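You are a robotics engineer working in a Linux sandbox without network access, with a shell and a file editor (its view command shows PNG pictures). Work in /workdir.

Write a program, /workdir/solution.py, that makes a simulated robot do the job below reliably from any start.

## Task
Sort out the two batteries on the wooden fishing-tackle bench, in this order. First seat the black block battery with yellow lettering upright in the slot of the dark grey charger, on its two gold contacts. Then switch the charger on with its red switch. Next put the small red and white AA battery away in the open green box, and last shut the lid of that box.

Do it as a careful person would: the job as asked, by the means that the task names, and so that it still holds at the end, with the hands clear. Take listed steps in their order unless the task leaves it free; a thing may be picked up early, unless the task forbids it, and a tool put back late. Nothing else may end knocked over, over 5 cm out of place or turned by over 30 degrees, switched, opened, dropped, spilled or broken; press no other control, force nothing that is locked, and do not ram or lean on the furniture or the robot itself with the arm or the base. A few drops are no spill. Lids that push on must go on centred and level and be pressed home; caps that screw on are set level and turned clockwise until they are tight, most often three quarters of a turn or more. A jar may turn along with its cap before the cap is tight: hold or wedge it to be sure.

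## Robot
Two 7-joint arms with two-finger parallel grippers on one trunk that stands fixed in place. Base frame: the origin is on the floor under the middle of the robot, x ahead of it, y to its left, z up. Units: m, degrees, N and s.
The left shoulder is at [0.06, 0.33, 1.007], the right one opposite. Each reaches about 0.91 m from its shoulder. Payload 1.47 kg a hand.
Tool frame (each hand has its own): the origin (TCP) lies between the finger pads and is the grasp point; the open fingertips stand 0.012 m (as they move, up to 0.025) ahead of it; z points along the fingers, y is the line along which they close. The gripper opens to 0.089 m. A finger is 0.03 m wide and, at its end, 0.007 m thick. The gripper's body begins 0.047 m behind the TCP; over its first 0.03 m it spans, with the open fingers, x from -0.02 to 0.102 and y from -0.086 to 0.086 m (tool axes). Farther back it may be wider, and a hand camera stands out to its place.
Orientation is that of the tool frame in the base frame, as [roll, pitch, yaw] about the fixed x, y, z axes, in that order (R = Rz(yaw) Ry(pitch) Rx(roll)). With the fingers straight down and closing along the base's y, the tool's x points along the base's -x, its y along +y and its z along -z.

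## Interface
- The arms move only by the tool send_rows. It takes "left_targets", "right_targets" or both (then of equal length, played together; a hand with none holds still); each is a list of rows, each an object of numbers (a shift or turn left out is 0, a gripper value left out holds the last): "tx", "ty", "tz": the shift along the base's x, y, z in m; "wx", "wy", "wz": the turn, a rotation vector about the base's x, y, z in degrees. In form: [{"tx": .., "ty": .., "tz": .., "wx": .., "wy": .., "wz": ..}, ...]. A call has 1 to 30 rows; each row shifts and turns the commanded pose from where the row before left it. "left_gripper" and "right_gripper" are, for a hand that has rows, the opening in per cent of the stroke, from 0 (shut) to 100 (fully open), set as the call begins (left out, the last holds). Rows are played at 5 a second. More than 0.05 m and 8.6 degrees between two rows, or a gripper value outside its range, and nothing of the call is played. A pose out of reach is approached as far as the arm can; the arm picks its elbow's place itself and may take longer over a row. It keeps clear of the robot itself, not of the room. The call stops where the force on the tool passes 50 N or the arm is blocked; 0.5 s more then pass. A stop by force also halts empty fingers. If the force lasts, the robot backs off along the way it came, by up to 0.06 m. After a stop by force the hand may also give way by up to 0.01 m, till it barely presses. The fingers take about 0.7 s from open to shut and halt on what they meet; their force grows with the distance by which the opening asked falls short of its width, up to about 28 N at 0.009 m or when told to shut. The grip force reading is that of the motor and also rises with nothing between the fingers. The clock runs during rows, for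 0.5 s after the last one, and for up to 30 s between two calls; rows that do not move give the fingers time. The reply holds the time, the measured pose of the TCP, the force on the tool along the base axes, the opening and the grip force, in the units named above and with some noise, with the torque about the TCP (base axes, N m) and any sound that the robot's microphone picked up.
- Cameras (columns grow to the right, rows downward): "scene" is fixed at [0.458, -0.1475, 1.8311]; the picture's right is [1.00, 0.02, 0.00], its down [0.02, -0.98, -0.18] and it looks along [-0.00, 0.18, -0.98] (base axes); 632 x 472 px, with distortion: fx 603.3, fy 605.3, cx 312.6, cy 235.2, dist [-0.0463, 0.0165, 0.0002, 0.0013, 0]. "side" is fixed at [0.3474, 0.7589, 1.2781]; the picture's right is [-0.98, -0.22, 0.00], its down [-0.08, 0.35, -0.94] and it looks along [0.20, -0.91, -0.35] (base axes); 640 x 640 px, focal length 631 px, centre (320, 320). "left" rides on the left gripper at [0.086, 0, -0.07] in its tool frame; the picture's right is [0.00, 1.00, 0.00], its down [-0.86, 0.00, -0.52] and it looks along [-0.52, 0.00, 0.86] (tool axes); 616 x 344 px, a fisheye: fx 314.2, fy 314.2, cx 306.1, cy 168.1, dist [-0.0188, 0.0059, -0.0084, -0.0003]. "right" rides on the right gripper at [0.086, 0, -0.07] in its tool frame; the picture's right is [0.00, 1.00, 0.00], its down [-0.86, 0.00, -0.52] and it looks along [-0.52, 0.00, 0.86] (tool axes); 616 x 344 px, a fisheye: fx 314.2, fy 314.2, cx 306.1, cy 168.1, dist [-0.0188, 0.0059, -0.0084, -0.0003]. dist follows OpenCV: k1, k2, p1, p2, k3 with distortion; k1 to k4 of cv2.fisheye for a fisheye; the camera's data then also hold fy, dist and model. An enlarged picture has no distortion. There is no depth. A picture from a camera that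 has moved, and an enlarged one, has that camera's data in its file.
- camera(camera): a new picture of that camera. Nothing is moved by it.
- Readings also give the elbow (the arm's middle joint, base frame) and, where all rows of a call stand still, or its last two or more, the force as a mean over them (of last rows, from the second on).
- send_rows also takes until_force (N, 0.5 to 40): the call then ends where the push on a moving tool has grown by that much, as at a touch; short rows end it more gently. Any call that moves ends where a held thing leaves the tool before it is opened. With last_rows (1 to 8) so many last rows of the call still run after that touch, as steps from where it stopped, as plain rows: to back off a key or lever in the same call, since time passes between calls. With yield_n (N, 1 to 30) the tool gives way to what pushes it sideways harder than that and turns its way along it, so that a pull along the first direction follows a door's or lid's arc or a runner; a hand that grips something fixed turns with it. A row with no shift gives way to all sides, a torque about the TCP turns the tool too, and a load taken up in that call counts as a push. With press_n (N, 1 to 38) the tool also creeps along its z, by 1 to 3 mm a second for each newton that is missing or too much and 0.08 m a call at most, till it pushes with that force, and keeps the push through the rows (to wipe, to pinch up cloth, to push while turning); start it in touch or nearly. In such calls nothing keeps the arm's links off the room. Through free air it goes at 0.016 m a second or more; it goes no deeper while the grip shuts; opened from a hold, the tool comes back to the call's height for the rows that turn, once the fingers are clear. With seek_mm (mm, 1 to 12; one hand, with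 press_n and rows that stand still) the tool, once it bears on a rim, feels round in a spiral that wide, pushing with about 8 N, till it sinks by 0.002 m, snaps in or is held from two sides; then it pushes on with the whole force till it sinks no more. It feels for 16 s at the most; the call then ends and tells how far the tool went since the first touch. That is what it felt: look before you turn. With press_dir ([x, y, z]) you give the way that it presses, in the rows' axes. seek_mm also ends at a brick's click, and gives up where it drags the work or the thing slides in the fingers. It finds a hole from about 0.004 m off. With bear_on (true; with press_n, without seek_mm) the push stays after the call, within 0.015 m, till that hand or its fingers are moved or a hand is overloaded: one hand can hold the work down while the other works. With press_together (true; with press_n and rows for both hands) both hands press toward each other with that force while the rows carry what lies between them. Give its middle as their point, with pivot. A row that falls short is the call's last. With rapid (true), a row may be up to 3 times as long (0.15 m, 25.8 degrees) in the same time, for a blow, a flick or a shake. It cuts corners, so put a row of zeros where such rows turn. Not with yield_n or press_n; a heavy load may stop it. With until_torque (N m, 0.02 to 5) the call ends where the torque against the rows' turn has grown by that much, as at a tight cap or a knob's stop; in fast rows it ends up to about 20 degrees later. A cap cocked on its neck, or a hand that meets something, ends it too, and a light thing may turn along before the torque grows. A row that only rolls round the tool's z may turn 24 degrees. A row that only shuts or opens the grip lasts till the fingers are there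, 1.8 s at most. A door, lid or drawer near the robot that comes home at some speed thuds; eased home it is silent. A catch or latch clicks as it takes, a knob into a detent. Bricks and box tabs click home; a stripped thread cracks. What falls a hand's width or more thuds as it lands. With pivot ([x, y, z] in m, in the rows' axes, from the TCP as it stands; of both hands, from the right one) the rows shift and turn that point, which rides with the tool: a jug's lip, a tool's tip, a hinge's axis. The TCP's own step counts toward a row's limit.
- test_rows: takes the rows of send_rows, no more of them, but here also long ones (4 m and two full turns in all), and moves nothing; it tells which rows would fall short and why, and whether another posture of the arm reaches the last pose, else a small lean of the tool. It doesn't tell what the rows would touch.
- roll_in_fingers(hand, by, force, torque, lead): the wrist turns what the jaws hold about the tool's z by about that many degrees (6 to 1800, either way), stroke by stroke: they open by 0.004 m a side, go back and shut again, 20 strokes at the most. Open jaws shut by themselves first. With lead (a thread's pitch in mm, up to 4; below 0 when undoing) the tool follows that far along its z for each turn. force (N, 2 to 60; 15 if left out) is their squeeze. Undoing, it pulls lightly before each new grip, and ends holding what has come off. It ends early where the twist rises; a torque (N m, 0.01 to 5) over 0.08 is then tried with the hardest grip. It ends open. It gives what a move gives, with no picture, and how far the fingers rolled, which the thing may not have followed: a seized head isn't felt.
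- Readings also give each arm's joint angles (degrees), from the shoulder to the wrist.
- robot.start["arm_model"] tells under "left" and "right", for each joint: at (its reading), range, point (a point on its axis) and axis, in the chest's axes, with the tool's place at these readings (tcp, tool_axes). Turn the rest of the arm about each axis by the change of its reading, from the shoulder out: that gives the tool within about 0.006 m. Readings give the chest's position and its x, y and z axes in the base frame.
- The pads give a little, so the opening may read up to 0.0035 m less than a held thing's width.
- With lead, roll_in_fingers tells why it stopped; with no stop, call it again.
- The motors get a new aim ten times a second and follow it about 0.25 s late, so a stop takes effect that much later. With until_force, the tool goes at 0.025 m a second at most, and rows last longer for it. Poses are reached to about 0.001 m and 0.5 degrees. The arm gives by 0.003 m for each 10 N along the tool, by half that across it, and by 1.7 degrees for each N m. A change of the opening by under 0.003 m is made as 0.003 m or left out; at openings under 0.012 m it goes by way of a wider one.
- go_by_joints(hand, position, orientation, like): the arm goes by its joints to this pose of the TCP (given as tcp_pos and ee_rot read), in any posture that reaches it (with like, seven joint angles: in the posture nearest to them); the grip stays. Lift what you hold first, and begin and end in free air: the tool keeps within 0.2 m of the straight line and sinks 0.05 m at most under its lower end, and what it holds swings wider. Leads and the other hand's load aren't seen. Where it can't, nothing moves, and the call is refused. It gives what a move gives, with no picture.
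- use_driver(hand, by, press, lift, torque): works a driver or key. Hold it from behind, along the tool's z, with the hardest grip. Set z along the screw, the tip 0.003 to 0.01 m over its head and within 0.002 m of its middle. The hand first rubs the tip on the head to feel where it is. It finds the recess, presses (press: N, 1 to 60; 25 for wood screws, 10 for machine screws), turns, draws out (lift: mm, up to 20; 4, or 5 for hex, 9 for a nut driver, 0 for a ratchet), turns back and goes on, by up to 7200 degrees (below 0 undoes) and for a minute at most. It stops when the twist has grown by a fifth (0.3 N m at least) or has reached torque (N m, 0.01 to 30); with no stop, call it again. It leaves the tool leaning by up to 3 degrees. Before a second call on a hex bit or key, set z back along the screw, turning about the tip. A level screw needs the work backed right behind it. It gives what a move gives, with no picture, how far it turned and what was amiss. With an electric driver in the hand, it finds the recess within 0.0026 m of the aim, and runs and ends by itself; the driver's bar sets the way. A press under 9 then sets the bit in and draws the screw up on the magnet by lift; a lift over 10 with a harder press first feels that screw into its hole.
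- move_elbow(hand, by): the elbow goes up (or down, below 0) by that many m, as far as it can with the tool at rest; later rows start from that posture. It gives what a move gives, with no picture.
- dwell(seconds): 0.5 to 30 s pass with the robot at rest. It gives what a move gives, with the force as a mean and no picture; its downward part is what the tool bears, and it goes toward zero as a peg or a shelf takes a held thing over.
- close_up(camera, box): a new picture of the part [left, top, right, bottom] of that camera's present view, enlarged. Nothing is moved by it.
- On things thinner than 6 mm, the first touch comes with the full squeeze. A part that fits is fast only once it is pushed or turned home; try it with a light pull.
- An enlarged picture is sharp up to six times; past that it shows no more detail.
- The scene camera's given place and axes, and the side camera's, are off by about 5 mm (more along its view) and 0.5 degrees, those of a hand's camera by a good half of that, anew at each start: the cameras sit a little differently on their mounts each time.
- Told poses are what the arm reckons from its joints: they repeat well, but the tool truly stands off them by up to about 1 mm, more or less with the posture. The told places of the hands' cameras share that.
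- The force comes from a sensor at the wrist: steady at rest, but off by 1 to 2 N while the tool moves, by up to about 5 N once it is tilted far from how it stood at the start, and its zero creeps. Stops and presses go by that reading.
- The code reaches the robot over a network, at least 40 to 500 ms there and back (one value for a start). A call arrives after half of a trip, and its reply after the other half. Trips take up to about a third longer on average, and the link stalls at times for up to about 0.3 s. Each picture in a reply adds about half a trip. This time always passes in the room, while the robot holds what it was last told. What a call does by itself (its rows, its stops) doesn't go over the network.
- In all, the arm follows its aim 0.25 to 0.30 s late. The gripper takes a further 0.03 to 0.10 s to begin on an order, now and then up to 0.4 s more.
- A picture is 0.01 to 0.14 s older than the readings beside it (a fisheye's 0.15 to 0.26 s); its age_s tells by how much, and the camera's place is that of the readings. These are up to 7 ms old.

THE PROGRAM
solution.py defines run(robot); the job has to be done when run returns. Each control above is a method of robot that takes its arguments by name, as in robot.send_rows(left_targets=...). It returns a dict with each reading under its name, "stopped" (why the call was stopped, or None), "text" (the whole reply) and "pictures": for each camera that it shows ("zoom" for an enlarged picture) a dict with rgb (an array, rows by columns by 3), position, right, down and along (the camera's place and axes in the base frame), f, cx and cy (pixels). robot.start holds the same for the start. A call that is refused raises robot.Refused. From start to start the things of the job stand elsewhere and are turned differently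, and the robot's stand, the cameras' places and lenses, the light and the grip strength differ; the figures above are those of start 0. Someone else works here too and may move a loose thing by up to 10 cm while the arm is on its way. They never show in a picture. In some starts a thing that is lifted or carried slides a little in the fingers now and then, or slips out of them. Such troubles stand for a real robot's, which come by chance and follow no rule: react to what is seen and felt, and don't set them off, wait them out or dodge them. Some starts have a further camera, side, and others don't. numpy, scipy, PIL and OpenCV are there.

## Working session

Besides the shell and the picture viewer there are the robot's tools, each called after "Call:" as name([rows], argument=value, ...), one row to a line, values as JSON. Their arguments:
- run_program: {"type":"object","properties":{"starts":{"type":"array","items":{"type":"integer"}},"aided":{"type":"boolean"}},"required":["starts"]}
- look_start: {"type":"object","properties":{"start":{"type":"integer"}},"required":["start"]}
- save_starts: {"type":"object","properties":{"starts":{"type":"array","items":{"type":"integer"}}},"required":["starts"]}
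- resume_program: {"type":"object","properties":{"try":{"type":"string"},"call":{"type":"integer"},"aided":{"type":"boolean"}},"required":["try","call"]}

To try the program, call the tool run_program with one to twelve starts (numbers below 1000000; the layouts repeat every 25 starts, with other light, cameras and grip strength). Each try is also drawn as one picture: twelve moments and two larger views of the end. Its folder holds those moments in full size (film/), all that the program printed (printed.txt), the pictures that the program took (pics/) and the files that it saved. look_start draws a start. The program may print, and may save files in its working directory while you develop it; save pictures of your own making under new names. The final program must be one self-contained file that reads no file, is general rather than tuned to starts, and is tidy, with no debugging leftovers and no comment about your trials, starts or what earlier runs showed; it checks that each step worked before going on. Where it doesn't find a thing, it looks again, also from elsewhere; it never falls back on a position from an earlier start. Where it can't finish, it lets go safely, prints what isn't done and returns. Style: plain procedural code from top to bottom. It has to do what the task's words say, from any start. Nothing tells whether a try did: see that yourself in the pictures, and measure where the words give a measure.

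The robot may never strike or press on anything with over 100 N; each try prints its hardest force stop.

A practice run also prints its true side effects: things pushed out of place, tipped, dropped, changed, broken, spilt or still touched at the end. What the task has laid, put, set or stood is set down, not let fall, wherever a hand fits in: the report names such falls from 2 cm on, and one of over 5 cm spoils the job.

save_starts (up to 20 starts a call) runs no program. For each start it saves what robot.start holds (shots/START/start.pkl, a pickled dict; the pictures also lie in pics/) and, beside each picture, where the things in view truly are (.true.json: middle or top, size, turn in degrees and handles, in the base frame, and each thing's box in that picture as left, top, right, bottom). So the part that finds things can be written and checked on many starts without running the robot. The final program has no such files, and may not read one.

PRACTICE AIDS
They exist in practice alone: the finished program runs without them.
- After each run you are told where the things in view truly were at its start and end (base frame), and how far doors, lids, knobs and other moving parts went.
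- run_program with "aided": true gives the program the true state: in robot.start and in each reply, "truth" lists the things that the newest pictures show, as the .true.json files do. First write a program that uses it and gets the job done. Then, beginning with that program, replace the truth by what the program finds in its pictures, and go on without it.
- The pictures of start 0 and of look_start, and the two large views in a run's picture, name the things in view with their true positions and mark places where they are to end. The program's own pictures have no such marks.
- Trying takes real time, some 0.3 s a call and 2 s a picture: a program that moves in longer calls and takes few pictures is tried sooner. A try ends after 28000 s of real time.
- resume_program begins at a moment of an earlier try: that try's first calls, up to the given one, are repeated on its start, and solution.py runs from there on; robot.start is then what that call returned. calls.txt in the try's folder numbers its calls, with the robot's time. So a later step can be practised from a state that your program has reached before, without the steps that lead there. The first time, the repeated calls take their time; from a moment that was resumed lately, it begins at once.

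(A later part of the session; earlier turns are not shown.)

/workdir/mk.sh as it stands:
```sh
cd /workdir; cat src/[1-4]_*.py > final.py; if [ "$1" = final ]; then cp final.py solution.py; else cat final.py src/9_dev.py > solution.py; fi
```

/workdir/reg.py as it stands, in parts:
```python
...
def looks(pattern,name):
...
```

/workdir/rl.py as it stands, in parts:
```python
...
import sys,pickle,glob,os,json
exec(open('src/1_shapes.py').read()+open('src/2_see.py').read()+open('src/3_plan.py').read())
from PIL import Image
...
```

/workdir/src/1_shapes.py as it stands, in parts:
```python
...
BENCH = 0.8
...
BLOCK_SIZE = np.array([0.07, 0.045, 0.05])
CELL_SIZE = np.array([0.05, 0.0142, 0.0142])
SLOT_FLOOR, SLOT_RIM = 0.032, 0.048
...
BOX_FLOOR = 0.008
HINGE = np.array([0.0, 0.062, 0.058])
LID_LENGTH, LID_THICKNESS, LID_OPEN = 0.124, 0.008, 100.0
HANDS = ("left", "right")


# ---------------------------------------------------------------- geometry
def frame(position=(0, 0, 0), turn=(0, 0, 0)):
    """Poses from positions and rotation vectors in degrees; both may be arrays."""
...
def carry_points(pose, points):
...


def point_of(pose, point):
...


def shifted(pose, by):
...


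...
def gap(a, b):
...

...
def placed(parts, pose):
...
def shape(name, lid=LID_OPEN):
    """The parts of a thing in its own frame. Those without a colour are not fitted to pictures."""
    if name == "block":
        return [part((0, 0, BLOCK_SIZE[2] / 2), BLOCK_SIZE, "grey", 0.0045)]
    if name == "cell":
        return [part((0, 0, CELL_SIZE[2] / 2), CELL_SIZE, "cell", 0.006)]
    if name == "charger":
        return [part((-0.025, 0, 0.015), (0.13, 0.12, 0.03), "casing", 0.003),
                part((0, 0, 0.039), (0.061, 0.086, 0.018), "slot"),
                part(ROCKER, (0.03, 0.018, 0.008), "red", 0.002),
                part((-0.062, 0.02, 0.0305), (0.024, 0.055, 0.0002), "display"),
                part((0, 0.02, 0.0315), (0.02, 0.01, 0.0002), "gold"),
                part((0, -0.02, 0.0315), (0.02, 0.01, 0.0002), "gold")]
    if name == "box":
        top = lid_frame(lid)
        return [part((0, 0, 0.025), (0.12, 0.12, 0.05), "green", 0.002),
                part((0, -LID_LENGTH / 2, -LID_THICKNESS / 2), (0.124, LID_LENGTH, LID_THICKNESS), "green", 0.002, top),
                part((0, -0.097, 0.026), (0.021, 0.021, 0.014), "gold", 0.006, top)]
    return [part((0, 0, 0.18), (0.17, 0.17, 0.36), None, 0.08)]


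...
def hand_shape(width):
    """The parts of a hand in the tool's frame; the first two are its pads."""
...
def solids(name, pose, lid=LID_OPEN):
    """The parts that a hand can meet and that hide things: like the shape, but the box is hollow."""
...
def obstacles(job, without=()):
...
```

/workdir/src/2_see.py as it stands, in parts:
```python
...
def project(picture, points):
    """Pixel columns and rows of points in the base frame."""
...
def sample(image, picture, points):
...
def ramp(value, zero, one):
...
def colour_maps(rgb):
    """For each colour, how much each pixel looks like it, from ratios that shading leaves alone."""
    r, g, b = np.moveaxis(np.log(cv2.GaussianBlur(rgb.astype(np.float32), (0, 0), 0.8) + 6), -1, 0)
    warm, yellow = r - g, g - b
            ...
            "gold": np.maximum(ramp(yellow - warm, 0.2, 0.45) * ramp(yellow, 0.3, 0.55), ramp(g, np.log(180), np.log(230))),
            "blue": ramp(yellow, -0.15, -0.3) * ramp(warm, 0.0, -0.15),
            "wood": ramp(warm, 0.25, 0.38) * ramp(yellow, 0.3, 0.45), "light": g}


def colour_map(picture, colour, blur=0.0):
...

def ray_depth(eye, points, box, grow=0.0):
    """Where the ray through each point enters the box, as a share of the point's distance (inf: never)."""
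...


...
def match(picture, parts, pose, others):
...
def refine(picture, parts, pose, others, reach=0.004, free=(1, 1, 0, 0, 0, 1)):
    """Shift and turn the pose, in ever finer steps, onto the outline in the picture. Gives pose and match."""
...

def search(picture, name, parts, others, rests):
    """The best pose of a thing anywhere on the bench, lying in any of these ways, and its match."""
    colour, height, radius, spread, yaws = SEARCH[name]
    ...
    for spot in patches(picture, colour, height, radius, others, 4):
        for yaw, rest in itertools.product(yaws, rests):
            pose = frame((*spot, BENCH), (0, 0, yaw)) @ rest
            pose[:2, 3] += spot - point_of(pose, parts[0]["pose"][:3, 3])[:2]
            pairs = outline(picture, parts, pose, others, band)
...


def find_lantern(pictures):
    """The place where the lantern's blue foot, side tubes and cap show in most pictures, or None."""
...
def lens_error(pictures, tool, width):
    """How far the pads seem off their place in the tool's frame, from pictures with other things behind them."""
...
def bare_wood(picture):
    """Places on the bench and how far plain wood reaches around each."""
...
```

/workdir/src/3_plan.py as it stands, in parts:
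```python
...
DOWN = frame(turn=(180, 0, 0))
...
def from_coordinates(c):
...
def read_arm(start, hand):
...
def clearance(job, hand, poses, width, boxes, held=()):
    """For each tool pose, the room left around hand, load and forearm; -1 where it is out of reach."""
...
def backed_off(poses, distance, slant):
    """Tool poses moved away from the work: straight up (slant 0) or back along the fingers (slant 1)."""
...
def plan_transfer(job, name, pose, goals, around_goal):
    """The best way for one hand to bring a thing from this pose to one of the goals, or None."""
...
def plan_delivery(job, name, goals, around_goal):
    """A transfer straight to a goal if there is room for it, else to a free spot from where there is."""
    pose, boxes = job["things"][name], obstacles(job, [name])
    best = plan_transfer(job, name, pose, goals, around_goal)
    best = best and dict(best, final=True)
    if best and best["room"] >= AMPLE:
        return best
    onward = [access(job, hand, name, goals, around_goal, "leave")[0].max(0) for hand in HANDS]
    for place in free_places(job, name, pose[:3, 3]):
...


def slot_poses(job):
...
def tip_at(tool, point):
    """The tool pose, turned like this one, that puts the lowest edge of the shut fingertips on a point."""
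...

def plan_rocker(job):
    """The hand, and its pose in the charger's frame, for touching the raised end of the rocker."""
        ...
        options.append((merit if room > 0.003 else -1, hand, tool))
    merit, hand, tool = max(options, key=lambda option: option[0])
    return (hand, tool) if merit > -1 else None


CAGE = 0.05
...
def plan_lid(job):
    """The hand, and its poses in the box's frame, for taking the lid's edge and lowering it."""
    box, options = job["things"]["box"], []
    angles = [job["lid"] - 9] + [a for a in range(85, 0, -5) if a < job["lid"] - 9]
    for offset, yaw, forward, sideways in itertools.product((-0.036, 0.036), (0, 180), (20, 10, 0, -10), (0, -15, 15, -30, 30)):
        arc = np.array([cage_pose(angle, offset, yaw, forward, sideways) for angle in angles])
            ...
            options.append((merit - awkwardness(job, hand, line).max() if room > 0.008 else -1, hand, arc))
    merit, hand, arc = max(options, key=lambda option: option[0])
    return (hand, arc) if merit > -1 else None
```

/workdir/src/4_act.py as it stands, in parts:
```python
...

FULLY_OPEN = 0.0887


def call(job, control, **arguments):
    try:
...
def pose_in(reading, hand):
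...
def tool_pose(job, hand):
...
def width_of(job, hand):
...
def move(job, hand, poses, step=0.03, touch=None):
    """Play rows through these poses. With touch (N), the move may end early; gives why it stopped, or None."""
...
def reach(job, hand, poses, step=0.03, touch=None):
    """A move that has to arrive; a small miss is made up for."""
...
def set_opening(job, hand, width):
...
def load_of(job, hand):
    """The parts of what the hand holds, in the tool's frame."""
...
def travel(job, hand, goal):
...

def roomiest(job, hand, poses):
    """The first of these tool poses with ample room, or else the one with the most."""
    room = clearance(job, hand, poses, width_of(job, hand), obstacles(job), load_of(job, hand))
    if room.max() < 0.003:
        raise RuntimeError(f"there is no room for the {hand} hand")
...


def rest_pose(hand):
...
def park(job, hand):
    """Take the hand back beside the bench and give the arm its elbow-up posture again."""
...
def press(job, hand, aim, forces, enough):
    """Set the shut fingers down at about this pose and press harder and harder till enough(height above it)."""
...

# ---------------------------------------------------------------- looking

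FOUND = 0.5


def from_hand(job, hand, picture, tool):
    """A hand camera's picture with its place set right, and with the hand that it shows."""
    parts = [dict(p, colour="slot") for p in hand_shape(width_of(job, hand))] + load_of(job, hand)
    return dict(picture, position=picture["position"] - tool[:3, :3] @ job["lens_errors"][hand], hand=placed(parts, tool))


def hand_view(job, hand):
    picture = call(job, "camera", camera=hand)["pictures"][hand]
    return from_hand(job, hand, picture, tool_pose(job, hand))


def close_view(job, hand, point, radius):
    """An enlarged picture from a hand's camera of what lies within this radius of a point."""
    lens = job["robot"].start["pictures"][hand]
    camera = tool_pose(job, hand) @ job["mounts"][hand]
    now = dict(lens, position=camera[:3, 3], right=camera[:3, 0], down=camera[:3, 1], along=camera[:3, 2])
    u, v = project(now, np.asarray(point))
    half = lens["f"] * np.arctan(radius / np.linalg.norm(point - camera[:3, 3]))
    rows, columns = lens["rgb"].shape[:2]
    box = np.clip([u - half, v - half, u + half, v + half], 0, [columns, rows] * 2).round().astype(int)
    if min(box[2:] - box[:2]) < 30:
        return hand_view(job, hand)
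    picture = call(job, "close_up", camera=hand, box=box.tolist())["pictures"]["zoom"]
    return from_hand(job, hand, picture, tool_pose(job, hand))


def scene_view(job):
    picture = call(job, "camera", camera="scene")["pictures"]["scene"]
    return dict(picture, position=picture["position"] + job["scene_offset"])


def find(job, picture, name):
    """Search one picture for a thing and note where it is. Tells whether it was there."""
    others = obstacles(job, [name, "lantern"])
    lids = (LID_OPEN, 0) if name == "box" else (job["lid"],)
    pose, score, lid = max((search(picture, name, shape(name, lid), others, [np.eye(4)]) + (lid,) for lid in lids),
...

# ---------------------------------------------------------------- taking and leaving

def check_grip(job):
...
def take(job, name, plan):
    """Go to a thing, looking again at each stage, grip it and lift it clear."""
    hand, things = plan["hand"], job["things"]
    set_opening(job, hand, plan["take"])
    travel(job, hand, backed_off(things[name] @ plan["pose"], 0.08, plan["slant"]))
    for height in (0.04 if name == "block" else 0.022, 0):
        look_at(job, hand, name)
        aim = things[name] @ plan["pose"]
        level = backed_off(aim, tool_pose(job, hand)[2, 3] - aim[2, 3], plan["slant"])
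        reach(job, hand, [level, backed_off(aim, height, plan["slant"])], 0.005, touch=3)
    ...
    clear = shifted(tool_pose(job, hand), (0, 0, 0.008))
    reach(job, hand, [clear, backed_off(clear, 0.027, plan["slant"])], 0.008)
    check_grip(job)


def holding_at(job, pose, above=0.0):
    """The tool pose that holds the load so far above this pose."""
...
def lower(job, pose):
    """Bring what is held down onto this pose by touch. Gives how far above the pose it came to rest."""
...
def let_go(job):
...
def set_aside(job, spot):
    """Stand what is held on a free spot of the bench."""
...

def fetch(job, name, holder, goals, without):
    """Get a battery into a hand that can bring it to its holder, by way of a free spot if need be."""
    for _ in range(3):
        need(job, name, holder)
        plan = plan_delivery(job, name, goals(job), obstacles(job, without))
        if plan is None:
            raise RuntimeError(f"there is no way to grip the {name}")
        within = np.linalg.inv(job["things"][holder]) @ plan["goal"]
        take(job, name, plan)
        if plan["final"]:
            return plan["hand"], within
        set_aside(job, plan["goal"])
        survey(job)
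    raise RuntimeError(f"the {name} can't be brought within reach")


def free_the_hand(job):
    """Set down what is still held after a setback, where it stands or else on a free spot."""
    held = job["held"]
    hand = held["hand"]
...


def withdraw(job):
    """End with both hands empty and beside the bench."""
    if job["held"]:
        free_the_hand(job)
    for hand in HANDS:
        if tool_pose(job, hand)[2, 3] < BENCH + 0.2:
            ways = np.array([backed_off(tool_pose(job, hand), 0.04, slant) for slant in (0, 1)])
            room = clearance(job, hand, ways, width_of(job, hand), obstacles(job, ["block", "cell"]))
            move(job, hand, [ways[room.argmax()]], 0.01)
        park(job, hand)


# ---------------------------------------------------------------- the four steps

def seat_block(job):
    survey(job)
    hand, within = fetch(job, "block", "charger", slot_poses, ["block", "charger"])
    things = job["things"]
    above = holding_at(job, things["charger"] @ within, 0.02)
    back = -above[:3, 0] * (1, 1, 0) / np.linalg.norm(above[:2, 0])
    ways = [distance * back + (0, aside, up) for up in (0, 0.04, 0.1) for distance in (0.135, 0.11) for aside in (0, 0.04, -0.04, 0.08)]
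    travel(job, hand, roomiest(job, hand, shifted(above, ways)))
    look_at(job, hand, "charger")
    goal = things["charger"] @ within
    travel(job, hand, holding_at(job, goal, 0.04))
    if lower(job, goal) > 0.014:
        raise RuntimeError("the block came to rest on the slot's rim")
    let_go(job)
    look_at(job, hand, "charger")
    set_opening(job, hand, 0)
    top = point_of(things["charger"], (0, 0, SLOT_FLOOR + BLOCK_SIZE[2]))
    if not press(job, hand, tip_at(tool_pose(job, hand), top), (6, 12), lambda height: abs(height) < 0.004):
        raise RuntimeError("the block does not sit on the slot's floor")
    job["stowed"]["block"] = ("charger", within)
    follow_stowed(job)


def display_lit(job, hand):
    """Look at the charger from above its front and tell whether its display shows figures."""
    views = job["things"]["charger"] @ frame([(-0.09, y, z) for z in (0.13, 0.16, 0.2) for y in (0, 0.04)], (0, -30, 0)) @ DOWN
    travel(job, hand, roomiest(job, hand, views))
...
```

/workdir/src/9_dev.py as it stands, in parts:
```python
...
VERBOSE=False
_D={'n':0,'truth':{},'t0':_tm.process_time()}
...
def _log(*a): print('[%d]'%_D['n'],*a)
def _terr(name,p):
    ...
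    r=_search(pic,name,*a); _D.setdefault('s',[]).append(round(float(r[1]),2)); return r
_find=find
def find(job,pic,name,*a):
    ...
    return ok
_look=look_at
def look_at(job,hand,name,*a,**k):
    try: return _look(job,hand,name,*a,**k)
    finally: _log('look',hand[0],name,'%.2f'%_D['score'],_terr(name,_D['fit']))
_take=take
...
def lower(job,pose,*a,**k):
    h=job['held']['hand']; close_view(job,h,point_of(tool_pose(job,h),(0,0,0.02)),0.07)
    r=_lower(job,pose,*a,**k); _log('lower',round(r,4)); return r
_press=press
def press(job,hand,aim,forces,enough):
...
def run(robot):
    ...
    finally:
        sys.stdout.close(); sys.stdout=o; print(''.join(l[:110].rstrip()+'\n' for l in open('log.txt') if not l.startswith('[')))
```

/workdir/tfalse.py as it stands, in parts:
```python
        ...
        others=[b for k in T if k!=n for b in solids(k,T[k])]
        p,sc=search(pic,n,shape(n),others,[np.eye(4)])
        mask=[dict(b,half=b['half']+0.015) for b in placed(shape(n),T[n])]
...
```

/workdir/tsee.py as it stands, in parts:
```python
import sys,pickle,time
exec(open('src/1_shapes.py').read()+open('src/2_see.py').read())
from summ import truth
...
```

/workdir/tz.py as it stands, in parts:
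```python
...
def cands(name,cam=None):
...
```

```bash
cd /workdir && cp -r src src_v1 && python - <<'E'
s=open('src/4_act.py').read()
a=s.index("# ---------------------------------------------------------------- looking")
b=s.index("# ---------------------------------------------------------------- taking and leaving")
look='''# ---------------------------------------------------------------- looking

FOUND, CERTAIN = 0.5, 0.65
LOOK_RADIUS = {"block": 0.075, "cell": 0.055, "charger": 0.11}


def set_right(job, camera, picture, reading):
    """A picture with its camera's place corrected, and with the hand that it shows."""
    if camera == "scene":
        return dict(picture, camera=camera, position=picture["position"] + job["scene_offset"])
    tool = pose_in(reading, camera)
    parts = [dict(p, colour="slot") for p in hand_shape(reading[camera + "_width"])] + load_of(job, camera)
    position = picture["position"] - tool[:3, :3] @ job["lens_errors"][camera]
    return dict(picture, camera=camera, position=position, hand=placed(parts, tool))


def view(job, camera):
    picture = call(job, "camera", camera=camera)["pictures"][camera]
    return set_right(job, camera, picture, job["reading"])


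def close_view(job, camera, name, pose):
    """An enlarged picture of a thing that is taken to be at this pose."""
    lens, middle = job["robot"].start["pictures"][camera], (pose @ shape(name)[0]["pose"])[:3, 3]
    if camera in HANDS:
        now = tool_pose(job, camera) @ job["mounts"][camera]
        lens = dict(lens, position=now[:3, 3], right=now[:3, 0], down=now[:3, 1], along=now[:3, 2])
    u, v = project(lens, middle)
    half = max(20, lens["f"] * np.arctan(LOOK_RADIUS[name] / np.linalg.norm(middle - lens["position"])))
    rows, columns = lens["rgb"].shape[:2]
    box = np.clip([u - half, v - half, u + half, v + half], 0, [columns, rows] * 2).round().astype(int)
    if min(box[2:] - box[:2]) < 30:
        return view(job, camera)
    picture = call(job, "close_up", camera=camera, box=box.tolist())["pictures"]["zoom"]
    return set_right(job, camera, picture, job["reading"])


def note(job, name, pose):
    """Keep a thing's pose; what is stowed in it goes along."""
    job["things"][name] = pose
    for battery, (holder, within) in job["stowed"].items():
        if holder == name:
            job["things"][battery] = pose @ within


def stow(job, name, holder, pose):
    job["things"][name] = pose
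    job["stowed"][name] = (holder, np.linalg.inv(job["things"][holder]) @ pose)


def over_box(job, pose):
    return "box" in job["things"] and np.abs((np.linalg.inv(job["things"]["box"]) @ pose)[:2, 3]).max() < 0.054


def find_holder(job, picture, name, least=FOUND):
    """Search a picture for the charger or the box and note where it is. Tells whether it was there."""
    others = obstacles(job, [name, "lantern", "block", "cell"] if name == "box" else [name, "lantern"])
    lids = (LID_OPEN, 0) if name == "box" else (job["lid"],)
    pose, score, lid = max((search(picture, name, shape(name, lid), others) + (lid,) for lid in lids), key=lambda fit: fit[1])
    if score >= least:
        job["lid"] = lid
        note(job, name, pose)
    return score >= least


def find_battery(job, picture, name):
    """Search a picture for a battery, and make sure of each likely spot in an enlarged one."""
    others, ruled_out = obstacles(job, [name, "lantern"]), []
    for _ in range(3):
        pose, score = search(picture, name, shape(name), others + ruled_out)
        if score < 0.4:
            break
        ruled_out += [dict(p, half=p["half"] + 0.01) for p in placed(shape(name), pose)]
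        if name == "cell" and over_box(job, pose):
            ray = picture["position"] - pose[:3, 3]
            pose = shifted(pose, BOX_FLOOR * ray / ray[2])
        zoom = close_view(job, picture["camera"], name, pose)
        pose, score = refine(zoom, shape(name), pose, others, 0.005)
        middle = [(x, y, CELL_SIZE[2] / 2) for x in np.linspace(-0.02, 0.02, 15) for y in (-0.004, 0, 0.004)]
        if score > CERTAIN and (name == "block" or share_of(zoom, "red", carry_points(pose, middle)) > 0.35):
            job["things"][name] = pose
            if name == "cell" and over_box(job, pose):
                stow(job, name, "box", pose)
            return True
    return name == "block" and find_in_slot(job, picture["camera"])


def find_in_slot(job, camera):
    """Note the block as being in the charger if the slot's gold contacts are covered."""
    if "charger" not in job["things"]:
        return False
    zoom = close_view(job, camera, "charger", job["things"]["charger"])
    casing = [p for p in shape("charger") if p["colour"] != "gold"]
    pose, score = refine(zoom, casing, job["things"]["charger"], obstacles(job, ["charger", "lantern"]), 0.005)
    floor = [(x, y, SLOT_FLOOR) for x in np.linspace(-0.012, 0.012, 9) for y in np.linspace(-0.027, 0.027, 19)]
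    covered = score > FOUND and share_of(zoom, "gold", carry_points(pose, floor)) < 0.05
    if covered:
        stow(job, "block", "charger", slot_poses(job)[0])
    return covered


def lookouts(job):
    """Hands and poses from which their cameras see the bench, beginning with the inside of the box."""
    stands = [("left", 0.5, 0.15, 40), ("right", 0.46, -0.12, 40), ("left", 0.66, 0.1, 30),
              ("right", 0.6, -0.12, 25), ("left", 0.55, 0.33, 30)]
    if "box" in job["things"]:
        stands.insert(0, ("right", *(job["things"]["box"][:2, 3] - (0.04, 0)), 30))
    poses = [(hand, from_coordinates([x, y, 1.1, 0, -lean, 0])) for hand, x, y, lean in stands]
    return [(hand, pose) for hand, pose in poses if clearance(job, hand, pose, FULLY_OPEN, obstacles(job)) > 0.02]


def survey(job, *needed):
    """Find everything anew from the scene camera, and what is needed but hidden with the hands' cameras."""
    def unseen(picture, names):
        return [name for name in names if not (find_battery if name in BATTERIES else find_holder)(job, picture, name)]

    loose = [name for name in BATTERIES if name in needed or name not in job["stowed"]]
    for name in loose:
        job["things"].pop(name, None)
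        job["stowed"].pop(name, None)
    picture = view(job, "scene")
    job["bare"] = bare_wood(picture)
    missing = [name for name in unseen(picture, ["charger", "box"] + loose) if name in needed or name not in BATTERIES]
    for hand, pose in lookouts(job) if missing else ():
        if missing:
            travel(job, hand, pose)
            missing = unseen(view(job, hand), missing)
            park(job, hand)
    for name in needed:
        if name in missing:
            raise RuntimeError(f"the {name} is nowhere to be seen")


def keep_track(job):
    """With an arm over the bench: note it if the charger or the box plainly shows somewhere else."""
    picture = view(job, "scene")
    for name in {"charger", "box"} & set(job["things"]):
        others = obstacles(job, [name, "lantern"])
        if refine(picture, shape(name, job["lid"]), job["things"][name], others, 0.008)[1] < FOUND:
            find_holder(job, picture, name, CERTAIN)


def look_at(job, hand, name, lids=None):
    """Correct a thing's pose from close by and give the picture. Fails if it is no longer about where it was."""
    pose = job["things"][name]
    picture = view(job, hand) if name == "box" else close_view(job, hand, name, pose)
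    others = obstacles(job, [name, "lantern"])
    fit, score, lid = max((refine(picture, shape(name, lid), pose, others, reach) + (lid,)
                           for lid in lids or [job["lid"]] for reach in (0.005, 0.012)), key=lambda fit: fit[1])
    if score < FOUND or gap(fit, pose) > 0.02:
        raise RuntimeError(f"the {name} is not where it was")
    job["lid"] = lid
    note(job, name, fit)
    return picture


def first_look(job):
    """Set the hand cameras right by their fingers and the scene camera by them, and find the lantern."""
    start = job["robot"].start
    near, views = [], [dict(picture) for picture in start["pictures"].values()]
    for hand in HANDS:
        reach(job, hand, [frame(rest_pose(hand)[:3, 3] + (0.13, 0, 0.02), (0, -50, 0)) @ DOWN])
        views.append(view(job, hand))
        reach(job, hand, [rest_pose(hand)])
        pair = [dict(start["pictures"][hand]), views[-1]]
        job["lens_errors"][hand] = lens_error(pair, pose_in(start, hand), start[hand + "_width"])
        near.append(set_right(job, hand, start["pictures"][hand], start))
    lantern = find_lantern(views)
    if lantern is not None:
        job["things"]["lantern"] = lantern
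    survey(job)
    offsets = []
    for name, picture in itertools.product(sorted(set(job["things"]) - {"lantern"}), near):
        pose = job["things"][name]
        fit, score = refine(picture, shape(name, job["lid"]), pose, obstacles(job, [name, "lantern"]), 0.01)
        if score > CERTAIN and gap(fit, pose) < 0.03:
            offsets.append(fit[:3, 3] - pose[:3, 3])
    if len(offsets) >= 3:
        job["scene_offset"] = np.median(offsets, 0)


'''
s=s[:a]+look+s[b:]

s=s.replace('''    hand, things = plan["hand"], job["things"]
    set_opening(job, hand, plan["take"])
    travel(job, hand, backed_off(things[name] @ plan["pose"], 0.08, plan["slant"]))
    for height in (0.04 if name == "block" else 0.022, 0):
        look_at(job, hand, name)
''','''    hand, things = plan["hand"], job["things"]
    landmark = job["stowed"][name][0] if name in job["stowed"] else name
    set_opening(job, hand, plan["take"])
    travel(job, hand, backed_off(things[name] @ plan["pose"], 0.08, plan["slant"]))
    for height in (0.04 if name == "block" else 0.022, 0):
        look_at(job, hand, landmark)
''')
s=s.replace('''    if name == "block":
        look_at(job, hand, name)
        if gap(things[name] @ plan["pose"], aim) > 0.004:
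            raise RuntimeError("the block is not between the fingers")
    set_opening(job, hand, 0)
    job["held"] = dict(plan, name=name, in_tool=np.linalg.inv(plan["pose"]))
    del things[name]
''','''    if landmark == "block":
        look_at(job, hand, name)
        if gap(things[name] @ plan["pose"], aim) > 0.006:
            raise RuntimeError("the block is not between the fingers")
    set_opening(job, hand, 0)
    job["held"] = dict(plan, name=name, in_tool=np.linalg.inv(plan["pose"]))
    job["stowed"].pop(name, None)
    del things[name]
''')
s=s.replace('''    reach(job, hand, [clear, backed_off(clear, 0.027, plan["slant"])], 0.008)
    check_grip(job)
''','''    reach(job, hand, [clear, backed_off(clear, 0.027, plan["slant"])], 0.008)
    keep_track(job)
    check_grip(job)
''')
a=s.index("def fetch(job")
b=s.index("def free_the_hand(job")
s=s[:a]+'''def fetch(job, name, holder, goals, without):
    """Get a battery into a hand that can bring it to its holder, by way of a free spot if need be.

    Gives the hand and the battery's goal in the holder's frame.
    """
    for _ in range(3):
        plan = plan_delivery(job, name, goals(job), obstacles(job, without))
        if plan is None:
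            raise RuntimeError(f"there is no way to grip the {name}")
        within = np.linalg.inv(job["things"][holder]) @ plan["goal"]
        take(job, name, plan)
        if plan["final"]:
            return plan["hand"], within
        set_aside(job, plan["goal"])
        survey(job, name, holder)
    raise RuntimeError(f"the {name} can't be brought within reach")


'''+s[b:]
a=s.index("def withdraw(job")
s=s[:a]+'''def withdraw(job):
    """End with both hands empty and beside the bench."""
    if job["held"]:
        keep_track(job)
        free_the_hand(job)
    for hand in HANDS:
        if tool_pose(job, hand)[2, 3] < BENCH + 0.2:
            ways = np.array([backed_off(tool_pose(job, hand), 0.04, slant) for slant in (0, 1)])
            room = clearance(job, hand, ways, width_of(job, hand), obstacles(job, BATTERIES))
            move(job, hand, [ways[room.argmax()]], 0.01)
            keep_track(job)
        park(job, hand)


def give_up(job):
    """Leave the bench as well as can be: a load that finds no better place is set down where it hangs."""
    for _ in range(3):
        try:
            withdraw(job)
            return
        except RuntimeError:
            if job["held"]:
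                hand = job["held"]["hand"]
                move(job, hand, [shifted(tool_pose(job, hand), (0, 0, -0.2))], 0.004, touch=3)
                set_opening(job, hand, job["held"]["leave"])
                job["held"] = None


# ---------------------------------------------------------------- the four steps

def seat_block(job):
    survey(job, "block", "charger")
    askew = "block" in job["stowed"]
    hand, within = fetch(job, "block", "charger", slot_poses, ["block", "charger"])
    if askew and job["held"]["from_slot"]:
        raise RuntimeError("the block may hang askew and has to be stood on the bench first")
    things = job["things"]
    above = holding_at(job, things["charger"] @ within, 0.02)
    back = -above[:3, 0] * (1, 1, 0) / np.linalg.norm(above[:2, 0])
    ways = [distance * back + (0, aside, up) for up in (0, 0.04, 0.1) for distance in (0.135, 0.11) for aside in (0, 0.04, -0.04, 0.08)]
    travel(job, hand, roomiest(job, hand, shifted(above, ways)))
    look_at(job, hand, "charger")
    goal = things["charger"] @ within
    travel(job, hand, holding_at(job, goal, 0.04))
    if lower(job, goal) > 0.014:
        raise RuntimeError("the block came to rest on the slot's rim")
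    let_go(job)
    stow(job, "block", "charger", goal)
    look_at(job, hand, "charger")
    set_opening(job, hand, 0)
    top = point_of(things["charger"], (0, 0, SLOT_FLOOR + BLOCK_SIZE[2]))
    if not press(job, hand, tip_at(tool_pose(job, hand), top), (6, 12), lambda height: abs(height) < 0.004):
        raise RuntimeError("the block does not sit on the slot's floor")


def display_lit(job, hand):
    """Look at the charger from above its front and tell whether its display shows figures."""
    views = job["things"]["charger"] @ frame([(-0.09, y, z) for z in (0.13, 0.16, 0.2) for y in (0, 0.04)], (0, -30, 0)) @ DOWN
    travel(job, hand, roomiest(job, hand, views))
    picture = look_at(job, hand, "charger")
    x, y = np.meshgrid(np.linspace(-0.071, -0.053, 25), np.linspace(-0.003, 0.043, 60))
    points = carry_points(job["things"]["charger"], np.stack([x.ravel(), y.ravel(), np.full(x.size, 0.0305)], -1))
    light = sample(colour_map(picture, "light"), picture, points)
    return np.mean(light < np.percentile(light, 80) - 0.45) > 0.04


def switch_on(job):
    survey(job, "charger")
    hand, tool = plan_rocker(job)
    if not display_lit(job, hand):
        set_opening(job, hand, 0)
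        aim = job["things"]["charger"] @ tool
        travel(job, hand, shifted(aim, (0, 0, 0.05)))
        job["heard"] = ""
        press(job, hand, aim, PUSHES, lambda height: "click" in job["heard"])
        travel(job, hand, shifted(aim, (-0.03, 0, 0.09)))
        set_opening(job, hand, FULLY_OPEN)
        if not display_lit(job, hand):
            raise RuntimeError("the display stays blank")


def stow_cell(job):
    survey(job, "cell", "box")
    if "cell" in job["stowed"]:
        return
    hand, within = fetch(job, "cell", "box", box_poses, ["cell"])
    things = job["things"]
    travel(job, hand, holding_at(job, things["box"] @ within, 0.068))
    look_at(job, hand, "box")
    goal = things["box"] @ within
    reach(job, hand, [holding_at(job, goal, 0.06)], 0.01)
    if lower(job, goal) > 0.02:
        raise RuntimeError("the cell did not reach the bottom of the box")
    let_go(job)
    look_at(job, hand, "box")
    look_at(job, hand, "cell")
    if not over_box(job, things["cell"]):
        raise RuntimeError("the cell is not in the box")
    stow(job, "cell", "box", things["cell"])


def shut_lid(job):
    survey(job, "box")
    hand, arc = plan_lid(job)
    things = job["things"]
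    if job["lid"]:
        set_opening(job, hand, CAGE)
        travel(job, hand, shifted(things["box"] @ arc[0], (0, 0, 0.045)))
        look_at(job, hand, "box")
        reach(job, hand, [shifted(things["box"] @ arc[0], (0, 0, up)) for up in (0.035, 0)], 0.005, touch=3)
        move(job, hand, things["box"] @ arc[1:], 0.006, touch=12)
        end = tool_pose(job, hand)
        reach(job, hand, [shifted(end, things["box"][:3, :3] @ (0, -0.012, up)) for up in (0.004, 0.04)], 0.004)
        reach(job, hand, [shifted(things["box"] @ arc[-1], (0, 0, 0.11))], 0.015)
    else:
        travel(job, hand, shifted(things["box"] @ arc[-1], (0, 0, 0.11)))
    look_at(job, hand, "box", (LID_OPEN, 0))
    if job["lid"]:
        raise RuntimeError("the lid is still open")
    set_opening(job, hand, 0)
    spots = [things["box"] @ tip_at(arc[-1], (x, y, HINGE[2])) for y in (-0.04, -0.01, 0.015) for x in (-0.038, 0.038)]
    knob = solids("box", things["box"], 0)[-1:]
    aim = roomiest(job, hand, np.array(spots), obstacles(job, ["box", "cell"]) + knob)
    travel(job, hand, shifted(aim, (0, 0, 0.06)))
    if not press(job, hand, aim, PUSHES, lambda height: abs(height) < 0.004):
        raise RuntimeError("the lid does not go home")


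STEPS = (("look the bench over", first_look), ("seat the block battery in the charger", seat_block),
         ("switch the charger on", switch_on), ("put the AA battery in the box", stow_cell),
         ("shut the lid of the box", shut_lid), ("take the hands clear", withdraw))


def run(robot):
    job = {"robot": robot, "reading": robot.start, "things": {}, "stowed": {}, "held": None, "lid": LID_OPEN,
           "heard": "", "scene_offset": np.zeros(3), "lens_errors": {}, "arms": {}, "mounts": {}}
    for hand in HANDS:
        lens = robot.start["pictures"][hand]
        camera = frame(lens["position"])
        camera[:3, :3] = np.array([lens["right"], lens["down"], lens["along"]]).T
        job["mounts"][hand] = np.linalg.inv(tool_pose(job, hand)) @ camera
        job["lens_errors"][hand] = np.zeros(3)
        job["arms"][hand] = read_arm(robot.start, hand)
    for number, (task, step) in enumerate(STEPS):
        for _ in range(ATTEMPTS):
            try:
                withdraw(job)
                step(job)
                break
            except RuntimeError as trouble:
                print(f"Setback while trying to {task}: {trouble}")
        else:
            give_up(job)
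            print("Not done:", "; ".join(task for task, _ in STEPS[number:-1] or STEPS[-1:]))
            return
    print("All done.")
'''
s=s.replace('''    askew = "block" in job["stowed"]
    hand, within = fetch(job, "block", "charger", slot_poses, ["block", "charger"])
    if askew and job["held"]["from_slot"]:
        raise RuntimeError("the block may hang askew and has to be stood on the bench first")
''','''    hand, within = fetch(job, "block", "charger", slot_poses, ["block", "charger"])
''')
s=s.replace('''def roomiest(job, hand, poses):
    """The first of these tool poses with ample room, or else the one with the most."""
    room = clearance(job, hand, poses, width_of(job, hand), obstacles(job), load_of(job, hand))
''','''def roomiest(job, hand, poses, boxes=None):
    """The first of these tool poses with ample room, or else the one with the most."""
    room = clearance(job, hand, poses, width_of(job, hand), boxes or obstacles(job), load_of(job, hand))
''')
s=s.replace("FULLY_OPEN = 0.0887\n","FULLY_OPEN = 0.0887\nPUSHES = (6, 12, 20, 29, 38)\nATTEMPTS = 10\n")
open('src/4_act.py','w').write(s)

s=open('src/1_shapes.py').read()
s=s.replace('HANDS = ("left", "right")\n','HANDS = ("left", "right")\nBATTERIES = ("block", "cell")\n')
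open('src/1_shapes.py','w').write(s)

s=open('src/2_see.py').read()
s=s.replace('''def search(picture, name, parts, others, rests):
    """The best pose of a thing anywhere on the bench, lying in any of these ways, and its match."""''','''def search(picture, name, parts, others):
    """The best pose of a thing anywhere on the bench, and its match."""''')
s=s.replace('''        for yaw, rest in itertools.product(yaws, rests):
            pose = frame((*spot, BENCH), (0, 0, yaw)) @ rest
''','''        for yaw in yaws:
            pose = frame((*spot, BENCH), (0, 0, yaw))
''')
s=s.replace('''def ray_depth(eye''','''def share_of(picture, colour, points):
    return sample(colour_map(picture, colour), picture, points).mean()


def ray_depth(eye''')
open('src/2_see.py','w').write(s)

s=open('src/3_plan.py').read()
s=s.replace('''    """A transfer straight to a goal if there is room for it, else to a free spot from where there is."""
    pose, boxes = job["things"][name], obstacles(job, [name])
    best = plan_transfer(job, name, pose, goals, around_goal)
''','''    """A transfer straight to a goal if there is room for it, else to a free spot from where there is.

    What is in its holder already sits badly there, and is always stood on the bench first.
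    """
    pose, boxes = job["things"][name], obstacles(job, [name])
    best = None if name in job["stowed"] else plan_transfer(job, name, pose, goals, around_goal)
''')
s=s.replace('''    merit, hand, tool = max(options, key=lambda option: option[0])
    return (hand, tool) if merit > -1 else None
''','''    return best_of(options, "the switch")
''')
s=s.replace('''    merit, hand, arc = max(options, key=lambda option: option[0])
    return (hand, arc) if merit > -1 else None
''','''    return best_of(options, "the lid")
''')
s=s.replace('''def plan_rocker(job):''','''def best_of(options, what):
    merit, *choice = max(options, key=lambda option: option[0])
    if merit <= -1:
        raise RuntimeError(f"{what} is out of reach")
    return choice


def plan_rocker(job):''')
s=s.replace('''    angles = [job["lid"] - 9] + [a for a in range(85, 0, -5) if a < job["lid"] - 9]
''','''    angles = [LID_OPEN - 9, *range(85, 0, -5)]
''')
open('src/3_plan.py','w').write(s)

s=open('src/9_dev.py').read()
a=s.index("_find=find"); b=s.index("_look=look_at")
s=s[:a]+'''_fh=find_holder
def find_holder(job,pic,name,*a):
    _D['s']=[]; ok=_fh(job,pic,name,*a)
    if (not ok and not a) or (ok and (a or max(_D['s'])<0.65)) or VERBOSE: _log('find',pic['camera'],name,a,_D['s'],ok and _terr(name,job['things'][name]),'lid',job['lid'])
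    return ok
_fb=find_battery
def find_battery(job,pic,name):
    _D['s']=[]; ok=_fb(job,pic,name)
    if not ok or len(_D['s'])>1 or _D['score']<0.8 or name in job['stowed'] or VERBOSE: _log('find',pic['camera'],name,_D['s'],'%.2f'%_D['score'],ok and _terr(name,job['things'][name]),list(job['stowed']))
    return ok
'''+s[b:]
s=s.replace("""    h=job['held']['hand']; close_view(job,h,point_of(tool_pose(job,h),(0,0,0.02)),0.07)
""","""    h=job['held']['hand']
    if 'truth' in job['robot'].start: close_view(job,h,job['held']['name'],tool_pose(job,h)@job['held']['in_tool'])
""")
s=s.replace("_log('look',hand[0],name,'%.2f'%_D['score'],_terr(name,_D['fit']))","_log('look',hand[0],name,'%.2f'%_D['score'],_terr(name,_D['fit']),'lid %d'%job['lid'] if name=='box' else '')")
s=s.replace("l[:110].rstrip()","l.replace('Setback while trying to ','')[:110].rstrip()")
open('src/9_dev.py','w').write(s)
E
sed -i 's/,\[np.eye(4)\])/)/' tsee.py tfalse.py; sh mk.sh; python -m pyflakes final.py 2>&1 | head; python -c "import solution"
export OMP_NUM_THREADS=1; cat > tz2.py <<'E'
from tz import *
middle = [(x, y, CELL_SIZE[2] / 2) for x in np.linspace(-0.02, 0.02, 15) for y in (-0.004, 0, 0.004)]
o={True:[],False:[]}
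for c in cands('cell'):
    fit,sc=refine(c['pic'],shape('cell'),c['pose'],c['others'],0.005)
    if sc>0.55: o[c['true']].append('%.2f/%.2f'%(sc,share_of(c['pic'],'red',carry_points(fit,middle))))
print(o)
E
python tz2.py
```

```text
python3.13: No module named pyflakes
{True: ['0.99/0.82', '0.93/0.35', '1.00/0.64', '0.87/0.85', '0.89/0.77', '0.99/0.81', '1.00/0.68', '1.00/0.65', '0.84/0.73', '0.83/0.67', '0.93/0.69', '0.95/0.53', '0.84/0.78', '0.96/0.77', '0.99/0.81'], False: ['0.69/0.34', '0.57/0.90', '0.58/0.70', '0.60/0.86', '0.70/0.34', '0.59/0.48', '0.74/0.98', '0.64/0.42', '0.78/0.96', '0.62/0.54', '0.72/0.91', '0.61/0.79', '0.73/0.54', '0.62/0.46', '0.66/0.42', '0.65/0.43']}
```

```bash
cd /workdir && export OMP_NUM_THREADS=1; cat > tz2.py <<'E'
from tz import *
middle = [(x, y, CELL_SIZE[2] / 2) for x in np.linspace(-0.02, 0.02, 15) for y in (-0.004, 0, 0.004)]
o={True:[],False:[]}
for c in cands('cell'):
    fit,sc=refine(c['pic'],shape('cell'),c['pose'],c['others'],0.005)
    r, g, b = np.moveaxis(np.log(cv2.GaussianBlur(c['pic']['rgb'].astype(np.float32), (0, 0), 0.8) + 6), -1, 0)
    P=carry_points(fit,middle); w=sample(r-g,c['pic'],P); y=sample(g-b,c['pic'],P)
    sca=ramp(w-y,0.3,0.55)*ramp(w,0.5,0.7)
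    if sc>0.55: o[c['true']].append('%.2f w%.2f d%.2f s%.2f'%(sc,np.percentile(w,70),np.percentile(w-y,70),sca.mean()))
for k in o: print(k,*o[k],sep=' | ')
E
python tz2.py
```

```text
True | 0.99 w2.03 d1.72 s0.68 | 0.93 w0.45 d0.35 s0.19 | 1.00 w1.50 d1.36 s0.53 | 0.87 w1.88 d1.06 s0.79 | 0.89 w2.30 d1.93 s0.70 | 0.99 w1.91 d1.65 s0.78 | 1.00 w1.38 d1.23 s0.65 | 1.00 w1.39 d1.23 s0.57 | 0.84 w1.80 d1.30 s0.73 | 0.83 w1.69 d1.33 s0.62 | 0.93 w1.62 d1.53 s0.64 | 0.95 w1.27 d1.26 s0.46 | 0.84 w1.87 d1.55 s0.76 | 0.96 w1.99 d1.51 s0.76 | 0.99 w2.00 d1.66 s0.80
False | 0.69 w0.06 d0.33 s0.00 | 0.57 w1.02 d0.58 s0.76 | 0.58 w0.37 d0.53 s0.00 | 0.60 w0.14 d0.48 s0.00 | 0.70 w0.09 d0.35 s0.00 | 0.59 w0.08 d0.38 s0.00 | 0.74 w0.27 d0.61 s0.00 | 0.64 w-0.06 d0.34 s0.00 | 0.78 w0.30 d0.60 s0.00 | 0.62 w0.93 d0.42 s0.26 | 0.72 w1.03 d0.58 s0.81 | 0.61 w1.07 d0.57 s0.60 | 0.73 w-0.03 d0.41 s0.00 | 0.62 w-0.16 d0.35 s0.00 | 0.66 w0.01 d0.39 s0.00 | 0.65 w-0.14 d0.34 s0.00
```

```bash
cd /workdir && export OMP_NUM_THREADS=1; python - <<'E'
s=open('src/2_see.py').read()
s=s.replace('''            "blue": ramp(''','''            "scarlet": ramp(warm - yellow, 0.6, 0.9), "blue": ramp(''')
s=s.replace('''def share_of(picture, colour, points):
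    return sample(colour_map(picture, colour), picture, points).mean()
''','''def points_in(pose, middle, size):
    """An even grid of points that fills a box in this frame."""
    ticks = np.linspace(-0.5, 0.5, 21)
    return carry_points(pose, middle + np.stack(np.meshgrid(ticks, ticks, ticks[::10]), -1).reshape(-1, 3) * size)


def share_of(picture, colour, points):
    return sample(colour_map(picture, colour), picture, points).mean()
''')
open('src/2_see.py','w').write(s)
s=open('src/4_act.py').read()
s=s.replace('''        middle = [(x, y, CELL_SIZE[2] / 2) for x in np.linspace(-0.02, 0.02, 15) for y in (-0.004, 0, 0.004)]
        if score > CERTAIN and (name == "block" or share_of(zoom, "red", carry_points(pose, middle)) > 0.35):
''','''        wrapper = points_in(pose, (0, 0, CELL_SIZE[2] / 2), 0.75 * CELL_SIZE)
        if score > CERTAIN and (name == "block" or share_of(zoom, "scarlet", wrapper) > 0.12):
''')
s=s.replace('''    floor = [(x, y, SLOT_FLOOR) for x in np.linspace(-0.012, 0.012, 9) for y in np.linspace(-0.027, 0.027, 19)]
    covered = score > FOUND and share_of(zoom, "gold", carry_points(pose, floor)) < 0.05
''','''    covered = score > FOUND and share_of(zoom, "gold", points_in(pose, (0, 0, SLOT_FLOOR), (0.024, 0.054, 0))) < 0.05
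''')
s=s.replace('''    x, y = np.meshgrid(np.linspace(-0.071, -0.053, 25), np.linspace(-0.003, 0.043, 60))
    points = carry_points(job["things"]["charger"], np.stack([x.ravel(), y.ravel(), np.full(x.size, 0.0305)], -1))
    light = sample(colour_map(picture, "light"), picture, points)
''','''    points = points_in(job["things"]["charger"], (-0.062, 0.02, 0.0305), (0.018, 0.046, 0))
    light = sample(colour_map(picture, "light"), picture, points)
''')
open('src/4_act.py','w').write(s)
s=open('src/2_see.py').read()
s=s.replace('''    ticks = np.linspace(-0.5, 0.5, 21)
    return carry_points(pose, middle + np.stack(np.meshgrid(ticks, ticks, ticks[::10]), -1).reshape(-1, 3) * size)''','''    ticks = np.linspace(-0.5, 0.5, 41)
    return carry_points(pose, middle + np.stack(np.meshgrid(ticks, ticks, ticks[::20]), -1).reshape(-1, 3) * size)''')
open('src/2_see.py','w').write(s)
E
cat > tz2.py <<'E'
from tz import *
o={True:[],False:[]}
for c in cands('cell'):
    fit,sc=refine(c['pic'],shape('cell'),c['pose'],c['others'],0.005)
    if sc>0.55: o[c['true']].append('%.2f s%.2f'%(sc,share_of(c['pic'],'scarlet',points_in(fit, (0, 0, CELL_SIZE[2] / 2), 0.75 * CELL_SIZE))))
for k in o: print(k,*o[k],sep=' | ')
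E
python tz2.py
cat > tdisp.py <<'E'
from reg import *
o=[]
for run,n,d,t in looks('008_*','charger'):
    job=d['state']; pic=d['pic']
    fit,sc=refine(pic,shape('charger'),job['things']['charger'],obstacles(job,['charger','lantern']),0.005)
    light=sample(colour_map(pic,'light'),pic,points_in(fit,(-0.062,0.02,0.0305),(0.018,0.046,0)))
    sw=[x for x in d['truth'] if x['name']=='battery charger switch']
    o.append('%s:%d sw%s %.2f gold %.2f%s'%(run.split('start')[1],n,sw[0]['now'] if sw else '?',np.mean(light<np.percentile(light,80)-0.45),share_of(pic,'gold',points_in(fit,(0,0,SLOT_FLOOR),(0.024,0.054,0))),'H' if job['held'] else ''))
print(*o,sep=' | ')
E
python tdisp.py; sh mk.sh
```

```text
True | 0.99 s0.72 | 0.93 s0.29 | 1.00 s0.68 | 0.87 s0.68 | 0.89 s0.72 | 0.99 s0.80 | 1.00 s0.55 | 1.00 s0.62 | 0.84 s0.64 | 0.83 s0.60 | 0.93 s0.53 | 0.95 s0.36 | 0.84 s0.75 | 0.96 s0.75 | 0.99 s0.76
False | 0.69 s0.00 | 0.57 s0.02 | 0.58 s0.00 | 0.60 s0.00 | 0.70 s0.00 | 0.59 s0.00 | 0.74 s0.04 | 0.64 s0.00 | 0.78 s0.02 | 0.62 s0.01 | 0.72 s0.08 | 0.61 s0.02 | 0.73 s0.00 | 0.62 s0.00 | 0.66 s0.00 | 0.65 s0.00
10:34 sw-10.0 0.00 gold 0.32H | 10:41 sw-10.0 0.00 gold 0.00 | 10:53 sw-10.0 0.00 gold 0.00 | 10:64 sw10.0 0.30 gold 0.00 | 11:20 sw-10.0 0.00 gold 0.29H | 11:27 sw-10.0 0.00 gold 0.00 | 11:38 sw-10.0 0.00 gold 0.00 | 11:48 sw10.0 0.32 gold 0.00 | 12:20 sw-10.0 0.00 gold 0.30H | 12:27 sw-10.0 0.00 gold 0.00 | 12:39 sw-10.0 0.00 gold 0.00 | 12:50 sw10.0 0.32 gold 0.00 | 16:37 sw-10.0 0.00 gold 0.31H | 16:44 sw-10.0 0.00 gold 0.00 | 16:56 sw-10.0 0.00 gold 0.00 | 16:66 sw10.0 0.32 gold 0.00 | 23:58 sw-10.0 0.00 gold 0.25H | 23:83 sw-10.0 0.00 gold 0.26H | 23:106 sw-10.0 0.00 gold 0.23H | 23:130 sw-10.0 0.00 gold 0.25H | 6:20 sw-10.0 0.00 gold 0.29H | 6:27 sw-10.0 0.00 gold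 0.00 | 6:39 sw-10.0 0.00 gold 0.00 | 6:50 sw10.0 0.33 gold 0.00 | 7:20 sw-10.0 0.00 gold 0.28H | 7:27 sw-10.0 0.00 gold 0.00 | 7:38 sw-10.0 0.00 gold 0.00 | 7:49 sw10.0 0.32 gold 0.00 | 8:20 sw-10.0 0.00 gold 0.29H | 8:27 sw-10.0 0.00 gold 0.00 | 8:38 sw-10.0 0.00 gold 0.00 | 8:48 sw10.0 0.32 gold 0.00 | 9:44 sw-10.0 0.00 gold 0.30H | 9:51 sw-10.0 0.00 gold 0.00 | 9:62 sw-10.0 0.00 gold 0.00 | 9:72 sw10.0 0.33 gold 0.00
```

```bash
cd /workdir && sed -i 's/wrapper) > 0.12/wrapper) > 0.16/; s/(0.024, 0.054, 0))) < 0.05/(0.024, 0.054, 0))) < 0.08/; s/- 0.45) > 0.04/- 0.45) > 0.1/' src/4_act.py && sh mk.sh && python -c "import solution"
```

```text
(no output)
```

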